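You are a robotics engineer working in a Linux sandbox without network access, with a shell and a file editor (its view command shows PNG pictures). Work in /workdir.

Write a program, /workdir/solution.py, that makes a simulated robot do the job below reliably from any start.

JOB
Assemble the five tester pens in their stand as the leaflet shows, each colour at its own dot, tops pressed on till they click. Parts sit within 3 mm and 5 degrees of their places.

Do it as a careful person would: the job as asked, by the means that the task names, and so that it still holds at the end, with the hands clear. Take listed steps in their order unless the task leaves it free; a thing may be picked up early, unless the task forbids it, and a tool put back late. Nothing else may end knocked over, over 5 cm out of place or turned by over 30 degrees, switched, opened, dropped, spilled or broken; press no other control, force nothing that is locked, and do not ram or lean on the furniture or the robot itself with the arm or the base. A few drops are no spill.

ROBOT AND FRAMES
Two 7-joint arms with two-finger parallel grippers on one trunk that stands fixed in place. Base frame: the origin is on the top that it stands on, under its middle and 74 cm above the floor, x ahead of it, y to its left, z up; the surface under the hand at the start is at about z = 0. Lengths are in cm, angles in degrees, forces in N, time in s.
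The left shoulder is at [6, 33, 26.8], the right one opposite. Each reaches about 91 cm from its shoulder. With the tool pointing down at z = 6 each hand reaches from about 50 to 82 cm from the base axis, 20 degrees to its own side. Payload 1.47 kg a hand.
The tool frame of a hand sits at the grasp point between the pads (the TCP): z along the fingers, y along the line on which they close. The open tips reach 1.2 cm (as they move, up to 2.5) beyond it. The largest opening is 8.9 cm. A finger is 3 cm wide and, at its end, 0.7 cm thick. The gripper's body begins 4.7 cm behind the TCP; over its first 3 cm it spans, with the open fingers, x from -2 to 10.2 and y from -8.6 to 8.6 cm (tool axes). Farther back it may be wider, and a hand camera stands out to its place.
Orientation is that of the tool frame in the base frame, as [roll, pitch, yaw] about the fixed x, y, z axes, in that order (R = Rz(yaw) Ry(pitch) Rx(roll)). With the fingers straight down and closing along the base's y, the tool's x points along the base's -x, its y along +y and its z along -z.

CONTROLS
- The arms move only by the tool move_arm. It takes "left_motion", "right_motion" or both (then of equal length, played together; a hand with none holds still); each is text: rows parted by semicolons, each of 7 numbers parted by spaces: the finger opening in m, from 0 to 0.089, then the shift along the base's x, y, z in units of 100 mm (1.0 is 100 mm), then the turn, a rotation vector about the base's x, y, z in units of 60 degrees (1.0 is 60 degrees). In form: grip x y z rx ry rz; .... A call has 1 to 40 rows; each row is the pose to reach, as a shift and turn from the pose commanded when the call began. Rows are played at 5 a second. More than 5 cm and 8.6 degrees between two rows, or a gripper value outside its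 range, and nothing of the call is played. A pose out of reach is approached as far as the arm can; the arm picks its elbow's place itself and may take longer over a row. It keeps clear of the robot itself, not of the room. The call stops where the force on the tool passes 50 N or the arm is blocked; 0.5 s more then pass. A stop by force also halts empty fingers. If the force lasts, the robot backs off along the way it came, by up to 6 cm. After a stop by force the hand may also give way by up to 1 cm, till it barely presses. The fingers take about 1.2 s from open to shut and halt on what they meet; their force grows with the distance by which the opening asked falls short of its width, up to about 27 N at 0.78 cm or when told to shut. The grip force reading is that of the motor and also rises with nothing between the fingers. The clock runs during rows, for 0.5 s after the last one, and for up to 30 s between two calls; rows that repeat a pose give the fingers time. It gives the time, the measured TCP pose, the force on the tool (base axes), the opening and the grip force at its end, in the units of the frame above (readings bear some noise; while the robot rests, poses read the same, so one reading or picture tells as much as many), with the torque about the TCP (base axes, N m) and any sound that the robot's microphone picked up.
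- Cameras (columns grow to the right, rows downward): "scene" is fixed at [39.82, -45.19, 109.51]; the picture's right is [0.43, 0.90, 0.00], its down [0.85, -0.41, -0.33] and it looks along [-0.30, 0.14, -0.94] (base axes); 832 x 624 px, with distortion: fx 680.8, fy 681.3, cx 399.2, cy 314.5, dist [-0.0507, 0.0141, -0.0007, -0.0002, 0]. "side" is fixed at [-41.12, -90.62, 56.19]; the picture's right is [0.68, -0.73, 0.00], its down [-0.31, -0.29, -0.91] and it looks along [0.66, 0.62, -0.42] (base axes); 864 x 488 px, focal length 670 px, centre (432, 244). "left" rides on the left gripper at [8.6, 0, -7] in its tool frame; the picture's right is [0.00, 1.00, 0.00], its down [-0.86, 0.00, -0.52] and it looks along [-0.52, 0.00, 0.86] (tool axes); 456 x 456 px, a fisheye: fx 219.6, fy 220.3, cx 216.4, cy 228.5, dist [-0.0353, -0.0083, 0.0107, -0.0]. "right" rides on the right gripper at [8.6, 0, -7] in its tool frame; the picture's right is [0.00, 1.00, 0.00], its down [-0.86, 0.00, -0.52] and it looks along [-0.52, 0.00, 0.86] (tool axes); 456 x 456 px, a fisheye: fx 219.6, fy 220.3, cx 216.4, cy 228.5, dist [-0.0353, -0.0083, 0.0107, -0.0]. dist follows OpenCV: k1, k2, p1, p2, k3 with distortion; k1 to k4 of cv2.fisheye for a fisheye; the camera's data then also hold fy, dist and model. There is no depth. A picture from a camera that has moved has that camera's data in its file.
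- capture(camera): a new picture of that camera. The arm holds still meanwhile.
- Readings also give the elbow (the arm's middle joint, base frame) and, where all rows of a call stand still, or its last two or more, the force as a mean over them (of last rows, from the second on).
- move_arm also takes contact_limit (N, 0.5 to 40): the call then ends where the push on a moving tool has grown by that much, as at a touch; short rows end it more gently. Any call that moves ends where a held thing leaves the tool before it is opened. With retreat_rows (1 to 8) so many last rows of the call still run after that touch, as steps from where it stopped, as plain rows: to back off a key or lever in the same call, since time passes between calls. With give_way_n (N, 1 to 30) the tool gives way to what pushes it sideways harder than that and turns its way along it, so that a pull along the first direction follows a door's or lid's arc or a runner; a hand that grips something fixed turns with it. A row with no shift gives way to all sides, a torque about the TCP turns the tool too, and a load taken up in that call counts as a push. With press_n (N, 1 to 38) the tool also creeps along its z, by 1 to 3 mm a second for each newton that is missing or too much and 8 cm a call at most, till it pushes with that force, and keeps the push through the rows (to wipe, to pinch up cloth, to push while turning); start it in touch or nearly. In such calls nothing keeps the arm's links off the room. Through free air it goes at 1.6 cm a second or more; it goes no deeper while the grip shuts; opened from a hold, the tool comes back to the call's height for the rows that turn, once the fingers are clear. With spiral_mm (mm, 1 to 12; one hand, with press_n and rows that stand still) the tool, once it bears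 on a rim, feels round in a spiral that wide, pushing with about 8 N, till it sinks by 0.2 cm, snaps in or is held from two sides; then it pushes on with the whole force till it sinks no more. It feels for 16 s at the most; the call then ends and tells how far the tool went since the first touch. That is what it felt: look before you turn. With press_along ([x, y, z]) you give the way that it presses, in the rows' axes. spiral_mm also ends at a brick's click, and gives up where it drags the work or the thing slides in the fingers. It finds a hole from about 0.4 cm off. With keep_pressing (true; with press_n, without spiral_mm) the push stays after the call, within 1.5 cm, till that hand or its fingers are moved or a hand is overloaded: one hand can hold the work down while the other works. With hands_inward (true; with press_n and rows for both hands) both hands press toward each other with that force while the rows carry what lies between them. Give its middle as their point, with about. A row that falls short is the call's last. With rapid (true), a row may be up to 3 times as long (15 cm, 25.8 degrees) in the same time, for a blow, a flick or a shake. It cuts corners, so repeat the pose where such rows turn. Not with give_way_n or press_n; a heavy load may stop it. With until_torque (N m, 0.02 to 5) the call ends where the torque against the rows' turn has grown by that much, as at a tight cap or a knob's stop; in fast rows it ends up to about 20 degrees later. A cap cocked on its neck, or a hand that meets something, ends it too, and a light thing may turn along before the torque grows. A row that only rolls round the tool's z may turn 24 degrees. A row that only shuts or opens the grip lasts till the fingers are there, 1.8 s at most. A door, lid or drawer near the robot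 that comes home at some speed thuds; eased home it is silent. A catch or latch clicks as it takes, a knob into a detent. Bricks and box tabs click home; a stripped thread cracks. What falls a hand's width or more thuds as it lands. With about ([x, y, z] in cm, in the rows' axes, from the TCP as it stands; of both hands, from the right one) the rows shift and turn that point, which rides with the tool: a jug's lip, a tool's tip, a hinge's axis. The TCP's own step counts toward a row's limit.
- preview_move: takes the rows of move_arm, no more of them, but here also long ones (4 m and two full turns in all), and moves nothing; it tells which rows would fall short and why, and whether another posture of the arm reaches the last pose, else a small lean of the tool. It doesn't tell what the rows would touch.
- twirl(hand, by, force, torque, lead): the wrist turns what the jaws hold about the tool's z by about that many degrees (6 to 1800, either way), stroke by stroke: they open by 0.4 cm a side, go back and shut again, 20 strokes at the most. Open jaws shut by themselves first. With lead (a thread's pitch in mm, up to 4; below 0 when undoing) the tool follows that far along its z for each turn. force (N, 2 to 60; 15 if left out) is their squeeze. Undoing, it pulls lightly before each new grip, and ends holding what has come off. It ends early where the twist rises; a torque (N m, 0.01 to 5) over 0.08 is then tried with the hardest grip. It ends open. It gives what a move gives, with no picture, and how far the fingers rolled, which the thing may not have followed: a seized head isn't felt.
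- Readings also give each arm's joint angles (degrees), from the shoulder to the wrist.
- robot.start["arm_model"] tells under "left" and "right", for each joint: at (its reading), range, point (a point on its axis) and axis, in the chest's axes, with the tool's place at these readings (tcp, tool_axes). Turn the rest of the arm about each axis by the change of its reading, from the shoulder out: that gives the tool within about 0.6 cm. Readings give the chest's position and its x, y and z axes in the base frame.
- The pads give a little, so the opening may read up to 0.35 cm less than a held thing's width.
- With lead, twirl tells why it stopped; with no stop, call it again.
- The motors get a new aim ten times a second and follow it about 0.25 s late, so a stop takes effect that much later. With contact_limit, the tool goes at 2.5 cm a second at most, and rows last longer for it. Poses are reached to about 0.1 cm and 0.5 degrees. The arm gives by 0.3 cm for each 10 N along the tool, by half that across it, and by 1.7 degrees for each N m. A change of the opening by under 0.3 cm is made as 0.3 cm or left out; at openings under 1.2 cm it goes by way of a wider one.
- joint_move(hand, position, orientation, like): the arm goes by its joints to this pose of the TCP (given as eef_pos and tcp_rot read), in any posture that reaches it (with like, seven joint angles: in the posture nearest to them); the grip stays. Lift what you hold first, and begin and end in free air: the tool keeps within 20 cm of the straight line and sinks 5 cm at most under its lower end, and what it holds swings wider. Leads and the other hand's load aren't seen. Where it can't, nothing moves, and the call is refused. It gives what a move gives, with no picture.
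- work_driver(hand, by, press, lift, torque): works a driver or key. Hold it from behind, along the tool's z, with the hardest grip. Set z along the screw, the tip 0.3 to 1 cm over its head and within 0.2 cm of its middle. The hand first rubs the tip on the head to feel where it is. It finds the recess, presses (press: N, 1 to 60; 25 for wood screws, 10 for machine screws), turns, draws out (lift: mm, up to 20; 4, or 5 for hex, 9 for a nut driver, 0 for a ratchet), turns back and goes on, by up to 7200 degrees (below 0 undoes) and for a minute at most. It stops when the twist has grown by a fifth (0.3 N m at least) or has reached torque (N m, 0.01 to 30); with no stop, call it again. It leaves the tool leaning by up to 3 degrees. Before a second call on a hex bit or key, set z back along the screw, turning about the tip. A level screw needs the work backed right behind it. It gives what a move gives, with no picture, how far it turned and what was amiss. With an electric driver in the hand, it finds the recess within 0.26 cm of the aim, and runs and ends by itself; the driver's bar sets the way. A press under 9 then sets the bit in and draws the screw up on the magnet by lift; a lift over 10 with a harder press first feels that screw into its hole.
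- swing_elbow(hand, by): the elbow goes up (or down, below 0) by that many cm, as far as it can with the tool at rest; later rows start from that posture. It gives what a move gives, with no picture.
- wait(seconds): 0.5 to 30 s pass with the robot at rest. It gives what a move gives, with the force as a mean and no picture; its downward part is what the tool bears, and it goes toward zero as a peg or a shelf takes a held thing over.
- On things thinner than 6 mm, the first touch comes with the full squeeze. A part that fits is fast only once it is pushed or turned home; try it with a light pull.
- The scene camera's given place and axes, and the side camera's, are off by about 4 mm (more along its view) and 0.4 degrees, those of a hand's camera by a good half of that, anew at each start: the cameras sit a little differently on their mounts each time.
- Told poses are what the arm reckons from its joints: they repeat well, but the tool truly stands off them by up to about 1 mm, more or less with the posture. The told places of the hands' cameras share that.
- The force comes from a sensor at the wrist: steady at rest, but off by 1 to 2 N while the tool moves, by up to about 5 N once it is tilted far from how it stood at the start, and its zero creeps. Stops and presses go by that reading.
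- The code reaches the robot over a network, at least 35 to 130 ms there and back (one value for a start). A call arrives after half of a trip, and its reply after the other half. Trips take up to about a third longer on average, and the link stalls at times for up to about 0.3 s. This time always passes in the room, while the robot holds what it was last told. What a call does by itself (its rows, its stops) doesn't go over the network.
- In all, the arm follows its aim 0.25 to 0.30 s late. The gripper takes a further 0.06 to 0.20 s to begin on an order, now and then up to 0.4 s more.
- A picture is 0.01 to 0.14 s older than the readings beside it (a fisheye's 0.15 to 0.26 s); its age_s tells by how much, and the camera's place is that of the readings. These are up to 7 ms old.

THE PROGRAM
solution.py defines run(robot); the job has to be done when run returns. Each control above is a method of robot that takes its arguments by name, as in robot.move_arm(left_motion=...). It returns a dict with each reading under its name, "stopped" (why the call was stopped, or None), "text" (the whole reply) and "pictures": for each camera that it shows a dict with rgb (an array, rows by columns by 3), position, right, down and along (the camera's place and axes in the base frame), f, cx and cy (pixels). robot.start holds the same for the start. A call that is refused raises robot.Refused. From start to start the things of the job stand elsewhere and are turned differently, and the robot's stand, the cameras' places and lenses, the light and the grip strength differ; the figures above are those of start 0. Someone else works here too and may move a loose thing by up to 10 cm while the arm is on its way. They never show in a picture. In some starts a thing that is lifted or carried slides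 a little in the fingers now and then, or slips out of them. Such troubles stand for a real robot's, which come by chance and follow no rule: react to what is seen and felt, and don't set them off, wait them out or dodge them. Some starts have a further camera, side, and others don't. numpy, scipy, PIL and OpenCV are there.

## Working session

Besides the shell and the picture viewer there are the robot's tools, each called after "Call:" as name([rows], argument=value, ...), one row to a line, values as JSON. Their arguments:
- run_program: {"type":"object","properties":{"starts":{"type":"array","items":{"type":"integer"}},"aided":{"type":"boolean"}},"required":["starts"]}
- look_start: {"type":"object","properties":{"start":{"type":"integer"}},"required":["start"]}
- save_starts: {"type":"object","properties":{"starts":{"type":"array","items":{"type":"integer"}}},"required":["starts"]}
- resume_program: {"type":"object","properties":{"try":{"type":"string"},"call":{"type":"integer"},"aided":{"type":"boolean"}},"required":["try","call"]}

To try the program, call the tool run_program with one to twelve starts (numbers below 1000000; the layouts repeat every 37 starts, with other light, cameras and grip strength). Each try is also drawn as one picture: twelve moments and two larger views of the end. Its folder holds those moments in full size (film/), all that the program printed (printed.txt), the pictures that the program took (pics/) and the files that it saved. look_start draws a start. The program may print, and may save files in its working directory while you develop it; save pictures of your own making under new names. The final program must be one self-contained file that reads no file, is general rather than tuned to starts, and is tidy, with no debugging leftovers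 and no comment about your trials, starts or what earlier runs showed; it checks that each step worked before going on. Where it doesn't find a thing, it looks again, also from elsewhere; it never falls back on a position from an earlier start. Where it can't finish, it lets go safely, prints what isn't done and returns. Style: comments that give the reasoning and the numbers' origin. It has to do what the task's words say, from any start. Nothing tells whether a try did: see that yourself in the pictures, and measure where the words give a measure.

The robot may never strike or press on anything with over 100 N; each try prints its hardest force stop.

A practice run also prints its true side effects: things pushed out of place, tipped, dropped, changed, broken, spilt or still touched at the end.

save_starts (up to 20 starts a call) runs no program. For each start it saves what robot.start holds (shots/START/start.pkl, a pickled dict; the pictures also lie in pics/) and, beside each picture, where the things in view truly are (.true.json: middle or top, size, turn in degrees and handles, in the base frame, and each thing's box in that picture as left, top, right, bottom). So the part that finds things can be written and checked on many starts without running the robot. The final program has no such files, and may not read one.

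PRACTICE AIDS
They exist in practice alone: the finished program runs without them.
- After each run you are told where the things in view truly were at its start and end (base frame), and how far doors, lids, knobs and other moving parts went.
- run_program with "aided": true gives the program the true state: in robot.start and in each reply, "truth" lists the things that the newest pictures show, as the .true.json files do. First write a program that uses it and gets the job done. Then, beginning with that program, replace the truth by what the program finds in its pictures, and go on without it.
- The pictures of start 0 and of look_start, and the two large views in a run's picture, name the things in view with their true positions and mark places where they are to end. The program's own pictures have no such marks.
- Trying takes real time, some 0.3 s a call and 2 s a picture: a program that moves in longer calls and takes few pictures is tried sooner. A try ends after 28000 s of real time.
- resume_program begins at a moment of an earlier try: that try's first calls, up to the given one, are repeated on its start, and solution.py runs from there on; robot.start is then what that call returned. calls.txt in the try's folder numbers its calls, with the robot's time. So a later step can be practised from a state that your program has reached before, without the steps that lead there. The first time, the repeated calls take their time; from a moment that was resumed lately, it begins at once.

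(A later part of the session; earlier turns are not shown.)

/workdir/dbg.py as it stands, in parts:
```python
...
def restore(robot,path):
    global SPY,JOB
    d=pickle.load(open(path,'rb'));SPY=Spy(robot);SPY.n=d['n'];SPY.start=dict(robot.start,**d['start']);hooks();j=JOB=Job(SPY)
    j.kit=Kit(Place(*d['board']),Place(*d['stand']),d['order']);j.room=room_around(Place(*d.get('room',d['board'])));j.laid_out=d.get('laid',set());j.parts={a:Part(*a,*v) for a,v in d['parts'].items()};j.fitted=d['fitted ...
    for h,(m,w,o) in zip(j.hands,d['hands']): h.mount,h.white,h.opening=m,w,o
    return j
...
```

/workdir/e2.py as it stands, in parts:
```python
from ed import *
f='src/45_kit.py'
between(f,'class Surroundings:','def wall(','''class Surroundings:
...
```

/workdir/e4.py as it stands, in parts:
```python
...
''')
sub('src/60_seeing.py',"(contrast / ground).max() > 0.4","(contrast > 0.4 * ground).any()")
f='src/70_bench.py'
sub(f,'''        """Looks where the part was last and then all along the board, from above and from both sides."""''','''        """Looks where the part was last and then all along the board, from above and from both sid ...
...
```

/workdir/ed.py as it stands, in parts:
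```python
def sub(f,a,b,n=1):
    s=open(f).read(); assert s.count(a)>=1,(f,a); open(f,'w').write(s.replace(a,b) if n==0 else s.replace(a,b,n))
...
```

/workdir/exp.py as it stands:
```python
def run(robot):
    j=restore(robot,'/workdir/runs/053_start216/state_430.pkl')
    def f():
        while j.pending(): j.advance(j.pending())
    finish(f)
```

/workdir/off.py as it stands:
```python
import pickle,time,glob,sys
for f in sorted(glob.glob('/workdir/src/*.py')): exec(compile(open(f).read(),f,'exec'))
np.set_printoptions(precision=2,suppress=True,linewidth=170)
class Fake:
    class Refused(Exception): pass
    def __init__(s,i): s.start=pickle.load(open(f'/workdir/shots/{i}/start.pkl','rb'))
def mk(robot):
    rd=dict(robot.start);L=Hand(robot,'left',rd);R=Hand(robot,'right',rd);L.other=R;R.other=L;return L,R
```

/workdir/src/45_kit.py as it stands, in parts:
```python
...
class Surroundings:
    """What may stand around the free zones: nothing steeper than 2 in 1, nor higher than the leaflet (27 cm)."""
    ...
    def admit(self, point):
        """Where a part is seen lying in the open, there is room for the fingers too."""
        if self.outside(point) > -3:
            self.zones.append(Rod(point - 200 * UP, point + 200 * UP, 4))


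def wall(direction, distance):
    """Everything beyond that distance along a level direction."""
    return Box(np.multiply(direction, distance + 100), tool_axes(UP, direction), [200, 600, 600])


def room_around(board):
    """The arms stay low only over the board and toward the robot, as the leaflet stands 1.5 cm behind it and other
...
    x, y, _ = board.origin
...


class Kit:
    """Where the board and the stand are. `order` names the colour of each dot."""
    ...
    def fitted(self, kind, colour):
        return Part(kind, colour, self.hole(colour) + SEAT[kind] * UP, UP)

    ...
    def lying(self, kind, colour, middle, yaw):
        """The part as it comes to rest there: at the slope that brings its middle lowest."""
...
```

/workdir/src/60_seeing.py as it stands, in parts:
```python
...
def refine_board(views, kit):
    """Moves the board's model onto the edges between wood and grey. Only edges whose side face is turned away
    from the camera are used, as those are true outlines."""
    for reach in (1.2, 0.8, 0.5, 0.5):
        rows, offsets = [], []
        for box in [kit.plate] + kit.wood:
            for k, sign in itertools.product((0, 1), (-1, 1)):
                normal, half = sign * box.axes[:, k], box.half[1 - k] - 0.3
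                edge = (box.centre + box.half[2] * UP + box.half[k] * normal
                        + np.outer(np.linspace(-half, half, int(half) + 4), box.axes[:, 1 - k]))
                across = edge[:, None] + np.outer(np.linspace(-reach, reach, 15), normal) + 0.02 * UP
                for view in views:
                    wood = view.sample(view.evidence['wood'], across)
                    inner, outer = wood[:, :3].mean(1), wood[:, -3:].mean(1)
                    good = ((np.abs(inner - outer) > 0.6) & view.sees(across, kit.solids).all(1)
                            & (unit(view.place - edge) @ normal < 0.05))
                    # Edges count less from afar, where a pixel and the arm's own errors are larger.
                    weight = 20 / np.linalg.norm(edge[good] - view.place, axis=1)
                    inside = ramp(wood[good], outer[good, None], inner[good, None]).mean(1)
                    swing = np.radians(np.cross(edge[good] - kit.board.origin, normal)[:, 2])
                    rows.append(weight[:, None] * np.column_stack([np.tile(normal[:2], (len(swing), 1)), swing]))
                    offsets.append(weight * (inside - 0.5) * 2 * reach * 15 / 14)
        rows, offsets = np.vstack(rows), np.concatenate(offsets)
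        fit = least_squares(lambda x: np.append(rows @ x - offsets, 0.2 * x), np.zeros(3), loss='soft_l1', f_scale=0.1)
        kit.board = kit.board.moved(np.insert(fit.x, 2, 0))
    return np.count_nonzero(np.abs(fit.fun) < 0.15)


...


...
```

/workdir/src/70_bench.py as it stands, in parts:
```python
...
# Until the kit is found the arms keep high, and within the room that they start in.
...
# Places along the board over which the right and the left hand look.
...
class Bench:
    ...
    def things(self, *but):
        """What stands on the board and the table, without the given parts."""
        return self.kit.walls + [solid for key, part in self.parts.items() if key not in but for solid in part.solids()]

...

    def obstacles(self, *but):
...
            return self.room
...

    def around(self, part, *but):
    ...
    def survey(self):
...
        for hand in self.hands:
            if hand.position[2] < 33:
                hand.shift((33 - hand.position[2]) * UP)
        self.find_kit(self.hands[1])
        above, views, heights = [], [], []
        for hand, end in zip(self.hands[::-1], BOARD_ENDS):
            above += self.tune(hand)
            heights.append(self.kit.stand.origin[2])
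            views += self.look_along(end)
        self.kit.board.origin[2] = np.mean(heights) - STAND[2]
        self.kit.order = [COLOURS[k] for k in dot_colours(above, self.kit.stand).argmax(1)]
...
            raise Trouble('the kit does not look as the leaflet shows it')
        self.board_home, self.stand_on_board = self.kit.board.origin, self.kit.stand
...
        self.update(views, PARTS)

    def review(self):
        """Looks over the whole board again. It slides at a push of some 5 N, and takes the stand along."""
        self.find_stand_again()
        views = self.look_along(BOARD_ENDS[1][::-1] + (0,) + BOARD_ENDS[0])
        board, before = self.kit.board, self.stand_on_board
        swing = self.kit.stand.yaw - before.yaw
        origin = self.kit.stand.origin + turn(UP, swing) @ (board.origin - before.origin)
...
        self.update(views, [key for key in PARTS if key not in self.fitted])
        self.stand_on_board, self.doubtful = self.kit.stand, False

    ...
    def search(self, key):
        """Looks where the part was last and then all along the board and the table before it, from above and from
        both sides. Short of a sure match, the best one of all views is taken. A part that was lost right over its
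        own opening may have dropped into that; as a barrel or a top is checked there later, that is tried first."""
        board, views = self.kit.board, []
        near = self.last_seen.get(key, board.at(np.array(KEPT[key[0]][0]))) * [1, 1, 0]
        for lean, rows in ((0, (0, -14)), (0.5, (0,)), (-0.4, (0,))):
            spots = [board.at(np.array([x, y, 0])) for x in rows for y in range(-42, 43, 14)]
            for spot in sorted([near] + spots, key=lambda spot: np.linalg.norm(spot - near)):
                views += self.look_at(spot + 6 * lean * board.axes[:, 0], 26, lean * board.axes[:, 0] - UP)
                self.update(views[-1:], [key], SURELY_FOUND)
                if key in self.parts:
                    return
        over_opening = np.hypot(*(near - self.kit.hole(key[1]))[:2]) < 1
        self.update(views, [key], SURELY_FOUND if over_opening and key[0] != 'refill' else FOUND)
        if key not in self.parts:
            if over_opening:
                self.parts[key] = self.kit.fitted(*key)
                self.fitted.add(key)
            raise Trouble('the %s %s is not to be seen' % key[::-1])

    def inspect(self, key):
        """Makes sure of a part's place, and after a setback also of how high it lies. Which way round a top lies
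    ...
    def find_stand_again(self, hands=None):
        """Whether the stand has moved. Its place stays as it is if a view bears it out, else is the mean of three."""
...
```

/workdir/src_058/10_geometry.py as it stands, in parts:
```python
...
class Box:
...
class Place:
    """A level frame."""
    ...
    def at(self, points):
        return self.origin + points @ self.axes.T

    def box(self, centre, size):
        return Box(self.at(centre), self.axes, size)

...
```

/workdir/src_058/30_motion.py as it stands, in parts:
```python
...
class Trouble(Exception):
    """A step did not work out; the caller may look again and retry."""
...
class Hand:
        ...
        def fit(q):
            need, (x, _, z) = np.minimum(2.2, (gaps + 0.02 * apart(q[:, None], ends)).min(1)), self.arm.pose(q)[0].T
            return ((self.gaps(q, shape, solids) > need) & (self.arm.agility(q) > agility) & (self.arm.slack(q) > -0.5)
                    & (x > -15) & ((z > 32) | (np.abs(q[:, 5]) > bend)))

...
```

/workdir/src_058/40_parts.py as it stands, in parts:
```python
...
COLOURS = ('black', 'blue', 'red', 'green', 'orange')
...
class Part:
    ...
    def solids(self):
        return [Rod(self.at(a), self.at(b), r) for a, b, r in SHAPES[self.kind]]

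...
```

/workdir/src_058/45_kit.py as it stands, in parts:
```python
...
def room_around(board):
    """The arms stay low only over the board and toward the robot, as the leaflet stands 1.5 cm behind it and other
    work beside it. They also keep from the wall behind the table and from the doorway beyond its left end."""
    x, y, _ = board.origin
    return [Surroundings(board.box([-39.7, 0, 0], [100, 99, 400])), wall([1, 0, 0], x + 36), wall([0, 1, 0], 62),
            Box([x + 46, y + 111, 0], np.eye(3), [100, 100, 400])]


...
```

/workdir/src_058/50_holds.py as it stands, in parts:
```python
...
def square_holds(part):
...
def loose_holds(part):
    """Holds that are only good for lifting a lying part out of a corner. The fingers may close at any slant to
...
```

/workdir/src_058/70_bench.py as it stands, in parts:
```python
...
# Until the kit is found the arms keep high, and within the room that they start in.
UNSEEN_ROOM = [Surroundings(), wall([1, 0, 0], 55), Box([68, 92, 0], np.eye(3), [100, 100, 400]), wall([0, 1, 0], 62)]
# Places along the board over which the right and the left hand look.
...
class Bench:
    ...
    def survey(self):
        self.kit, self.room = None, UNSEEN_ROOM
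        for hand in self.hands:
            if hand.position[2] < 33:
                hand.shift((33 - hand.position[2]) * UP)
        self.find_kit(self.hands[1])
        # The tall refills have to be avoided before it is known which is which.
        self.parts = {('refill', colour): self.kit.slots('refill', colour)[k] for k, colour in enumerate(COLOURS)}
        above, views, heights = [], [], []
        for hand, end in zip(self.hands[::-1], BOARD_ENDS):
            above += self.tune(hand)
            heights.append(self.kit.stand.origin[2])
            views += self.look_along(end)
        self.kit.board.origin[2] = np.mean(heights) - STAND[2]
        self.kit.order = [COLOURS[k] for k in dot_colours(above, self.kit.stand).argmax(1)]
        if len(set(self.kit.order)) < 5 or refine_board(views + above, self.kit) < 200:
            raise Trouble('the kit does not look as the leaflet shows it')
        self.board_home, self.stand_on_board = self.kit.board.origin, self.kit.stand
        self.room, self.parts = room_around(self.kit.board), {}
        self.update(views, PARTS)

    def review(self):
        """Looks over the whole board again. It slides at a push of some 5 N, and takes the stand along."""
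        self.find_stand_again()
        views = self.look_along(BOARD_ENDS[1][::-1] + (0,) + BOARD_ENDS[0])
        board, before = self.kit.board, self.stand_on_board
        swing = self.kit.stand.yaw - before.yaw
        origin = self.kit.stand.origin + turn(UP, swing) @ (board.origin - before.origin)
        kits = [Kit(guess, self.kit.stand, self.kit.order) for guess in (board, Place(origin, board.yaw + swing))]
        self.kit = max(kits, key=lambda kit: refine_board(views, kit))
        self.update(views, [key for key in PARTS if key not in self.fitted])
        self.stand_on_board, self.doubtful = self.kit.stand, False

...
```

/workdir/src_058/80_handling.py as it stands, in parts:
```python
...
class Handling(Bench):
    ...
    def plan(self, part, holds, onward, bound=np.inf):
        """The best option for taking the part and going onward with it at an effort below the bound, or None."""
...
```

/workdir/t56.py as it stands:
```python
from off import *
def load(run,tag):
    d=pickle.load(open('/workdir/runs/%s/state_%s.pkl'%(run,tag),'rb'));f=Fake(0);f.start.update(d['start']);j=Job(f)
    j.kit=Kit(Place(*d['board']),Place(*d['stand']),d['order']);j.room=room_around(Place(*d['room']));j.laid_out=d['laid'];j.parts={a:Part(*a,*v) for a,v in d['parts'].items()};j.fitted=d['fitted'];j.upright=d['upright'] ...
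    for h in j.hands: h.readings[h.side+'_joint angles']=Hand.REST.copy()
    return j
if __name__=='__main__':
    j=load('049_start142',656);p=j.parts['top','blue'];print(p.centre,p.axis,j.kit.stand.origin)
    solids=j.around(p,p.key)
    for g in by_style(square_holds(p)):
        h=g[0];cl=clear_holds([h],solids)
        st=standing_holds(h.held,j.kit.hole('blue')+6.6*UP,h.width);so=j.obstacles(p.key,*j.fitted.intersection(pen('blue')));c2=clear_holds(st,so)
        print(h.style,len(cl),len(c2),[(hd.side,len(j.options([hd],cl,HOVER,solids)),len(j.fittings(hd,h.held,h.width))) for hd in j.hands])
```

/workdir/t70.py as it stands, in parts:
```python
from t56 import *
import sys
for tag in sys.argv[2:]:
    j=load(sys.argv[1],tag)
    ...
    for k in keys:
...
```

```bash
cd /workdir && cp -r src src_058 && cat ed.py && python - <<'E'
from ed import *
sub('src/45_kit.py','''    work beside it. They also keep from the wall behind the table and from the doorway beyond its left end."""
    x, y, _ = board.origin
    return [Surroundings(board.box([-39.7, 0, 0], [100, 99, 400])), wall([1, 0, 0], x + 36), wall([0, 1, 0], 62),
            Box([x + 46, y + 111, 0], np.eye(3), [100, 100, 400])]
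''','''    work beside it. They also keep from the wall behind the table, and go 25 cm beyond its left end at the most."""
    x, y, _ = board.origin
    return [Surroundings(board.box([-39.7, 0, 0], [100, 99, 400])), wall([1, 0, 0], x + 36), wall([0, 1, 0], y + 85)]
''')
sub('src/70_bench.py','''wall([1, 0, 0], 55), Box([68, 92, 0], np.eye(3), [100, 100, 400]), wall([0, 1, 0], 62)]''','''wall([1, 0, 0], 55), wall([0, 1, 0], 62)]''')
sub('src/70_bench.py','''    def obstacles(self, *but):
        return self.room + ([self.kit.table, self.kit.plate] + self.things(*but) if self.kit else [])
''','''    def unseen_refills(self):
        """Refills stand 11 cm high. While one is not accounted for, each slot that seems empty may hold it."""
        known = [part.centre for part in [*self.parts.values(), *(hand.load for hand in self.hands if hand.held)]
                 if part.kind == 'refill']
        slots = self.kit.slots('refill', None) if len(known) < len(COLOURS) else []
        return [solid for slot in slots if all(np.linalg.norm(slot.centre - centre) > 2 for centre in known)
                for solid in slot.solids()]

    def obstacles(self, *but):
        if not self.kit:
            return self.room
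        return self.room + [self.kit.table, self.kit.plate] + self.things(*but) + self.unseen_refills()
''')
sub('src/70_bench.py','''        # The tall refills have to be avoided before it is known which is which.
        self.parts = {('refill', colour): self.kit.slots('refill', colour)[k] for k, colour in enumerate(COLOURS)}
''','')
sub('src/70_bench.py','''        self.kit, self.room = None, UNSEEN_ROOM
        for hand''','''        self.kit, self.room, self.parts = None, UNSEEN_ROOM, {}
        for hand''')
sub('src/70_bench.py','''        if len(set(self.kit.order)) < 5 or refine_board(views + above, self.kit) < 200:
            raise Trouble('the kit does not look as the leaflet shows it')
        self.board_home, self.stand_on_board = self.kit.board.origin, self.kit.stand
        self.room, self.parts = room_around(self.kit.board), {}
''','''        support, self.kit = best_board(views + above, self.kit, [self.kit.board])
        if len(set(self.kit.order)) < 5 or support < 200:
            raise Trouble('the kit does not look as the leaflet shows it')
        self.board_home, self.stand_on_board = self.kit.board.origin, self.kit.stand
        self.room = room_around(self.kit.board)
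''')
sub('src/70_bench.py','''        kits = [Kit(guess, self.kit.stand, self.kit.order) for guess in (board, Place(origin, board.yaw + swing))]
        self.kit = max(kits, key=lambda kit: refine_board(views, kit))
''','''        self.kit = best_board(views, self.kit, [board, Place(origin, board.yaw + swing)])[1]
''')
sub('src/60_seeing.py','''    return np.count_nonzero(np.abs(fit.fun) < 0.15)
''','''    return np.count_nonzero(np.abs(fit.fun) < 0.15)


def best_board(views, kit, guesses):
    """The number of edge points that bear the best fit out, and the kit with that board. Only the few short edges
    tell its place along its length, and only from within 1.1 cm, so each guess is also tried farther along."""
    kits = [Kit(Place(guess.at(np.array([0, y, 0])), guess.yaw), kit.stand, kit.order)
            for guess in guesses for y in np.arange(-2, 3) * 1.5]
    return max(((refine_board(views, kit), kit) for kit in kits), key=lambda fit: fit[0])
''')
E
grep -n "refine_board\|doubtful" src/*.py
```

```text
def sub(f,a,b,n=1):
    s=open(f).read(); assert s.count(a)>=1,(f,a); open(f,'w').write(s.replace(a,b) if n==0 else s.replace(a,b,n))
def between(f,a,b,new):
    s=open(f).read(); i=s.index(a); j=s.index(b,i) if b else len(s); open(f,'w').write(s[:i]+new+s[j:])
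src/60_seeing.py:230:def refine_board(views, kit):
src/60_seeing.py:263:    return max(((refine_board(views, kit), kit) for kit in kits), key=lambda fit: fit[0])
src/70_bench.py:17:    and `doubtful` says that the whole board needs another look."""
src/70_bench.py:23:        self.kit, self.room, self.stand_on_board, self.doubtful = None, UNSEEN_ROOM, None, False
src/70_bench.py:140:        self.stand_on_board, self.doubtful = self.kit.stand, False
src/70_bench.py:278:        self.doubtful, self.upright = True, set()
src/80_handling.py:253:                self.doubtful, self.slides = True, self.slides + 1
src/85_job.py:190:        if self.doubtful:
```

```bash
cd /workdir && python - <<'E'
from ed import *
sub('src/70_bench.py','''        board, views = self.kit.board, []
        near =''','''        if self.find_stand_again():
            raise Trouble('the stand has moved')
        board, views = self.kit.board, []
        near =''')
sub('src/70_bench.py','''        if key not in self.parts:
            if over_opening:
                self.parts[key] = self.kit.fitted(*key)
                self.fitted.add(key)
            raise Trouble('the %s %s is not to be seen' % key[::-1])
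''','''        if key in self.parts:
            return
        if over_opening:
            self.parts[key] = self.kit.fitted(*key)
            self.fitted.add(key)
        else:
            # The board may be placed wrong. A whole search takes minutes, so it counts as three setbacks.
            self.doubtful = True
            self.setbacks[key] += 2
        raise Trouble('the %s %s is not to be seen' % key[::-1])
''')
E
OMP_NUM_THREADS=1 python t70.py 058_start298 685 716; cat res.sh build.sh; sed -n 1,200p t14.py
```

```text
685 board [21.64  9.    0.95] 0.6 {('top', 'blue'), ('top', 'black')}
  ('top', 'red') [18.85 60.99  0.7 ] -7
    square 10 0 best cost 99.0 [('left', 0), ('right', 0)]
    loose 16376 0 best cost 99.0 [('left', 0), ('right', 0)]
716 board [21.64  9.    0.95] 0.6 {('top', 'blue'), ('top', 'black')}
  ('top', 'red') [18.85 60.99  0.7 ] -7
    square 10 0 best cost 99.0 [('left', 0), ('right', 0)]
    loose 16376 0 best cost 99.0 [('left', 0), ('right', 0)]
#!/bin/bash
# res.sh run tag : build a program that resumes from a dumped state
cat > exp.py <<P
def run(robot):
    j=restore(robot,'/workdir/runs/$1/state_$2.pkl')
    def f():
        while j.pending(): j.advance(j.pending())
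    finish(f)
P
./build.sh dbg.py exp.py
python3 -c "import pickle;print(pickle.load(open('/workdir/runs/$1/state_$2.pkl','rb'))['n'])"
#!/bin/bash
# usage: build.sh [extra files...]
cd /workdir
python3 - "$@" <<'P'
import glob,sys
parts=[open(f).read().strip('\n') for f in sorted(glob.glob('src/*.py'))+sys.argv[1:]]
open('solution.py','w').write('\n\n\n'.join(parts)+'\n')
P
from tw import *
def mkjob(i,flip=1):
    Sx,Sy,fix,parts=world(i)
    job=Job(Fake(i));job.kit=kit=Kit(Place([Sx+1,Sy,.9],0),Place([Sx,Sy,5.9],0),list(COLOURS));job.room=room_around(kit.board);job.board_home=kit.board.origin
    for h in job.hands: h.readings[h.side+'_joint angles']=Hand.REST.copy()
    job.hands[1].readings['right_joint angles']=Hand.REST+[0,20,0,0,0,0,0]
    for c in COLOURS:
        for k in ('barrel','refill'): job.parts[k,c]=kit.fitted(k,c);job.fitted.add((k,c))
        p=parts['top',c]
        job.parts['top',c]=p if p.upright else kit.lying('top',c,p.centre,bearing(p.axis*flip))
    return job
WAY=[0]
def dry(job):
    log=[]
    def push(option,way,force):
        WAY[0]=way
        log.append('%s %.0f,%.0f c%.1f'%(option.hand.side[0],*way[:2],option.cost));return np.linalg.norm(way)
    job.push=push;return log
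if __name__=='__main__':
  for i in [int(a) for a in sys.argv[2:]] or range(int(sys.argv[1]),37,2):
    job=mkjob(i);out=[];t=time.time();log=dry(job);job.upright=set(COLOURS)
    def mk(f,tag):
        def g(k,bound):
            p=job.parts[k]
            r=(tag=='S' or not p.upright) and (job.prospects.clear() or job.plan(p,f(p),job.on_to_stand if tag=='S' else job.on_to_spot,bound))
            if r:
                if not p.upright and (tag=='L' or k not in job.laid_out): out.append('%s:%s%s%s%.1f/%.0f'%(k[1][:3],tag,'e' if r.hold.width>3 else '','<' if r.hand.side=='left' else '',r.hold.cost,r.effort))
                if tag=='S': job.parts[k]=job.kit.fitted(*k);job.fitted.add(k)
                else: job.laid_out.add(k);e=job.placing(r.hand,r.hold.held,r.hold.R,r.hold.width);job.parts[k]=e.hold.part;out[-1]+='>%.0f'%e.cost
            return bool(r)
        return g
    job.fit,job.move_out=mk(square_holds,'S'),mk(loose_holds,'L')
    for n in range(20):
        job.confirmed=set(job.fitted);todo=job.pending();job.unsure=set()
        if not todo: break
        for step,k in job.steps(todo):
            m=len(log)
            if step(k): break
        else: break
        if len(log)>m:
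            out.append('[%s %s %s]'%('SLIDE' if job.doubtful else 'sweep',k[1][:3],log[-1]))
        if job.doubtful:
            job.doubtful=False;d=WAY[0]*(1-.6/np.linalg.norm(WAY[0]));B=job.kit.board;piv=B.at(np.array([0,48,0]));d=d*.88
            a=np.degrees(d[0]/74);T=turn(UP,a);d=d*[0,1,0]
            mv=lambda p:piv+T@(p-piv)+d
            job.kit.board=Place(mv(B.origin),B.yaw+a);job.kit.stand=Place(mv(job.kit.stand.origin),job.kit.stand.yaw+a)
            job.parts={b:p.placed(mv(p.tip),p.axis) if p.upright else job.kit.lying(*b,mv(p.centre),bearing(T@p.axis)) for b,p in job.parts.items()}
    print(i,*out,'STUCK' if todo else '',*[k[1] for k in todo],'%.0fs'%(time.time()-t),flush=True)
```

```bash
cd /workdir && sed -i "s/^    for h in j.hands: h.readings\[h.side+'_joint angles'\]=Hand.REST.copy()\$/&\n    for p in j.parts.values(): j.room[0].admit(p.centre)/" t56.py && head -9 t56.py | tail -4 | cut -c1-150; OMP_NUM_THREADS=1 python t70.py 058_start298 685; cat > t86.py <<'E'
from t56 import *
j0=load('058_start298','685')
for x,y in [(19,61),(19,63),(30,60),(10,62),(45,55),(50,40),(5,-55),(40,-50),(55,-30),(-10,20),(-10,55),(52,-10)]:
  out=[]
  for yaw in (0,45,90,135,180,270):
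    j=load('058_start298','685');k=('top','red');p=j.parts[k]=j.kit.lying(*k,np.array([x,y,0.]),yaw);j.room[0].admit(p.centre)
    r=j.plan(p,square_holds(p),j.on_to_stand,30);t='S'
    if not r: r=j.plan(p,loose_holds(p),j.on_to_spot,30);t='L'
    out.append('%s%.0f'%(t,r.effort) if r else '-')
  print(x,y,*out,flush=True)
E
OMP_NUM_THREADS=1 timeout 500 python t86.py
```

```text
    for p in j.parts.values(): j.room[0].admit(p.centre)
    return j
if __name__=='__main__':
    j=load('049_start142',656);p=j.parts['top','blue'];print(p.centre,p.axis,j.kit.stand.origin)
685 board [21.64  9.    0.95] 0.6 {('top', 'blue'), ('top', 'black')}
  ('top', 'red') [18.85 60.99  0.7 ] -7
    square 10 0 best cost 99.0 [('left', 0), ('right', 0)]
    loose 16376 868 best cost 0.8 [('left', 1700), ('right', 0)]
19 61 L4 L2 L2 L2 L4 S10
19 63 L6 L3 L2 L2 L6 S8
30 60 L2 L2 L2 L3 S7 S7
10 62 S8 L3 L2 L2 L2 L2
45 55 L7 - - - L7 -
50 40 - - - - - -
5 -55 L7 L4 L4 L4 L7 L3
40 -50 L5 - L8 L3 L5 L9
55 -30 - - - - - -
-10 20 L2 L2 L3 S5 S4 S8
-10 55 S9 L3 L3 L3 S8 S8
52 -10 - - - - - -
```

```bash
cd /workdir && diff -r src_058 src | head -120; sed -i "s/^    for h,(m,w,o) in zip(j.hands,d\['hands'\]): h.mount,h.white,h.opening=m,w,o\$/&\n    for p in j.parts.values(): j.room[0].admit(p.centre)/" dbg.py; grep -c "admit" dbg.py; ./res.sh 058_start298 716
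```

```text
diff -r src_058/45_kit.py src/45_kit.py
45c45
<     work beside it. They also keep from the wall behind the table and from the doorway beyond its left end."""
---
>     work beside it. They also keep from the wall behind the table, and go 25 cm beyond its left end at the most."""
47,48c47
<     return [Surroundings(board.box([-39.7, 0, 0], [100, 99, 400])), wall([1, 0, 0], x + 36), wall([0, 1, 0], 62),
<             Box([x + 46, y + 111, 0], np.eye(3), [100, 100, 400])]
---
>     return [Surroundings(board.box([-39.7, 0, 0], [100, 99, 400])), wall([1, 0, 0], x + 36), wall([0, 1, 0], y + 85)]
diff -r src_058/60_seeing.py src/60_seeing.py
257a258,265
> def best_board(views, kit, guesses):
>     """The number of edge points that bear the best fit out, and the kit with that board. Only the few short edges
>     tell its place along its length, and only from within 1.1 cm, so each guess is also tried farther along."""
>     kits = [Kit(Place(guess.at(np.array([0, y, 0])), guess.yaw), kit.stand, kit.order)
>             for guess in guesses for y in np.arange(-2, 3) * 1.5]
>     return max(((refine_board(views, kit), kit) for kit in kits), key=lambda fit: fit[0])
> 
> 
diff -r src_058/70_bench.py src/70_bench.py
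4c4
< UNSEEN_ROOM = [Surroundings(), wall([1, 0, 0], 55), Box([68, 92, 0], np.eye(3), [100, 100, 400]), wall([0, 1, 0], 62)]
---
> UNSEEN_ROOM = [Surroundings(), wall([1, 0, 0], 55), wall([0, 1, 0], 62)]
30a31,38
>     def unseen_refills(self):
>         """Refills stand 11 cm high. While one is not accounted for, each slot that seems empty may hold it."""
>         known = [part.centre for part in [*self.parts.values(), *(hand.load for hand in self.hands if hand.held)]
>                  if part.kind == 'refill']
>         slots = self.kit.slots('refill', None) if len(known) < len(COLOURS) else []
>         return [solid for slot in slots if all(np.linalg.norm(slot.centre - centre) > 2 for centre in known)
>                 for solid in slot.solids()]
> 
32c40,42
<         return self.room + ([self.kit.table, self.kit.plate] + self.things(*but) if self.kit else [])
---
>         if not self.kit:
>             return self.room
>         return self.room + [self.kit.table, self.kit.plate] + self.things(*but) + self.unseen_refills()
102c112
<         self.kit, self.room = None, UNSEEN_ROOM
---
>         self.kit, self.room, self.parts = None, UNSEEN_ROOM, {}
107,108d116
<         # The tall refills have to be avoided before it is known which is which.
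<         self.parts = {('refill', colour): self.kit.slots('refill', colour)[k] for k, colour in enumerate(COLOURS)}
116c124,125
<         if len(set(self.kit.order)) < 5 or refine_board(views + above, self.kit) < 200:
---
>         support, self.kit = best_board(views + above, self.kit, [self.kit.board])
>         if len(set(self.kit.order)) < 5 or support < 200:
119c128
<         self.room, self.parts = room_around(self.kit.board), {}
---
>         self.room = room_around(self.kit.board)
129,130c138
<         kits = [Kit(guess, self.kit.stand, self.kit.order) for guess in (board, Place(origin, board.yaw + swing))]
<         self.kit = max(kits, key=lambda kit: refine_board(views, kit))
---
>         self.kit = best_board(views, self.kit, [board, Place(origin, board.yaw + swing)])[1]
172a181,182
>         if self.find_stand_again():
>             raise Trouble('the stand has moved')
184,188c194,203
<         if key not in self.parts:
<             if over_opening:
<                 self.parts[key] = self.kit.fitted(*key)
<                 self.fitted.add(key)
<             raise Trouble('the %s %s is not to be seen' % key[::-1])
---
>         if key in self.parts:
>             return
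>         if over_opening:
>             self.parts[key] = self.kit.fitted(*key)
>             self.fitted.add(key)
>         else:
>             # The board may be placed wrong. A whole search takes minutes, so it counts as three setbacks.
>             self.doubtful = True
>             self.setbacks[key] += 2
>         raise Trouble('the %s %s is not to be seen' % key[::-1])
1
716
```

Call:
resume_program(try="058_start298", call=716, aided=true)

```text
start 298: the program ran to its end; ended at 1372 s after 89 calls; force stops 0; side effects: none; picture: runs/059_start298/film.png
truly, at the start (base frame, cm): black pen barrel middle [21.9, 27.4, 2.7], turned -90.0 degrees; bare black refill middle [25.5, -16.3, 6.6], turned -90.0 degrees; blue pen barrel middle [21.9, 40.0, 2.7], turned -90.0 degrees; bare blue refill middle [25.5, -28.8, 6.6], turned -90.0 degrees; red pen barrel middle [21.9, 31.6, 2.7], turned -90.0 degrees; bare red refill middle [25.5, -20.4, 6.6], turned -90.0 degrees; green pen barrel middle [21.9, 23.2, 2.7], turned -90.0 degrees; bare green refill middle [25.5, -12.1, 6.6], turned -90.0 degrees; orange pen barrel middle [21.9, 35.8, 2.7], turned -90.0 degrees; bare orange refill middle [25.5, -24.6, 6.6], turned -90.0 degrees; black pen top middle [14.5, -22.5, 1.5], turned -143.0 degrees; blue pen top middle [22.4, -24.1, 1.5], turned -42.0 degrees; red pen top middle [20.2, -30.8, 1.5], turned -5.0 degrees; green pen top middle [17.6, -12.1, 3.5], turned -90.0 degrees; orange pen top middle [17.6, -16.3, 3.5], turned -90.0 degrees; tester pen leaflet middle [44.4, 4.3, 13.3], turned -94.0 degrees
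truly, at the end (base frame, cm): black pen barrel middle [21.3, 17.3, 7.4], turned 118.0 degrees; bare black refill middle [21.3, 17.3, 6.9], turned -74.0 degrees; blue pen barrel middle [21.4, 12.9, 7.4], turned 114.0 degrees; bare blue refill middle [21.4, 12.9, 6.9], turned -99.0 degrees; red pen barrel middle [21.4, 8.9, 7.4], turned 119.0 degrees; bare red refill middle [21.4, 8.9, 6.9], turned -117.0 degrees; green pen barrel middle [21.5, 4.6, 7.4], turned 158.0 degrees; bare green refill middle [21.5, 4.6, 6.9], turned -90.0 degrees; orange pen barrel middle [21.5, 0.4, 7.4], turned 157.0 degrees; bare orange refill middle [21.5, 0.4, 6.9], turned -56.0 degrees; black pen top middle [21.3, 17.3, 14.3], turned 26.0 degrees; blue pen top middle [21.4, 12.9, 14.3], turned 112.0 degrees; red pen top middle [21.4, 8.9, 14.3], turned -132.0 degrees; green pen top middle [21.5, 4.6, 14.3], turned -56.0 degrees; orange pen top middle [21.5, 0.4, 14.3], turned 174.0 degrees
  #780 straighten top black
END missing [] n 805 cpu 14
```

```bash
cd /workdir && ./build.sh dbg.py && python -c "import ast;ast.parse(open('solution.py').read());print('ok')"; python3 -c "print([(s,s%37) for s in (324,333,336,340,343,347,350,353,356,359,364,367)])"
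```

```text
ok
[(324, 28), (333, 0), (336, 3), (340, 7), (343, 10), (347, 14), (350, 17), (353, 20), (356, 23), (359, 26), (364, 31), (367, 34)]
```

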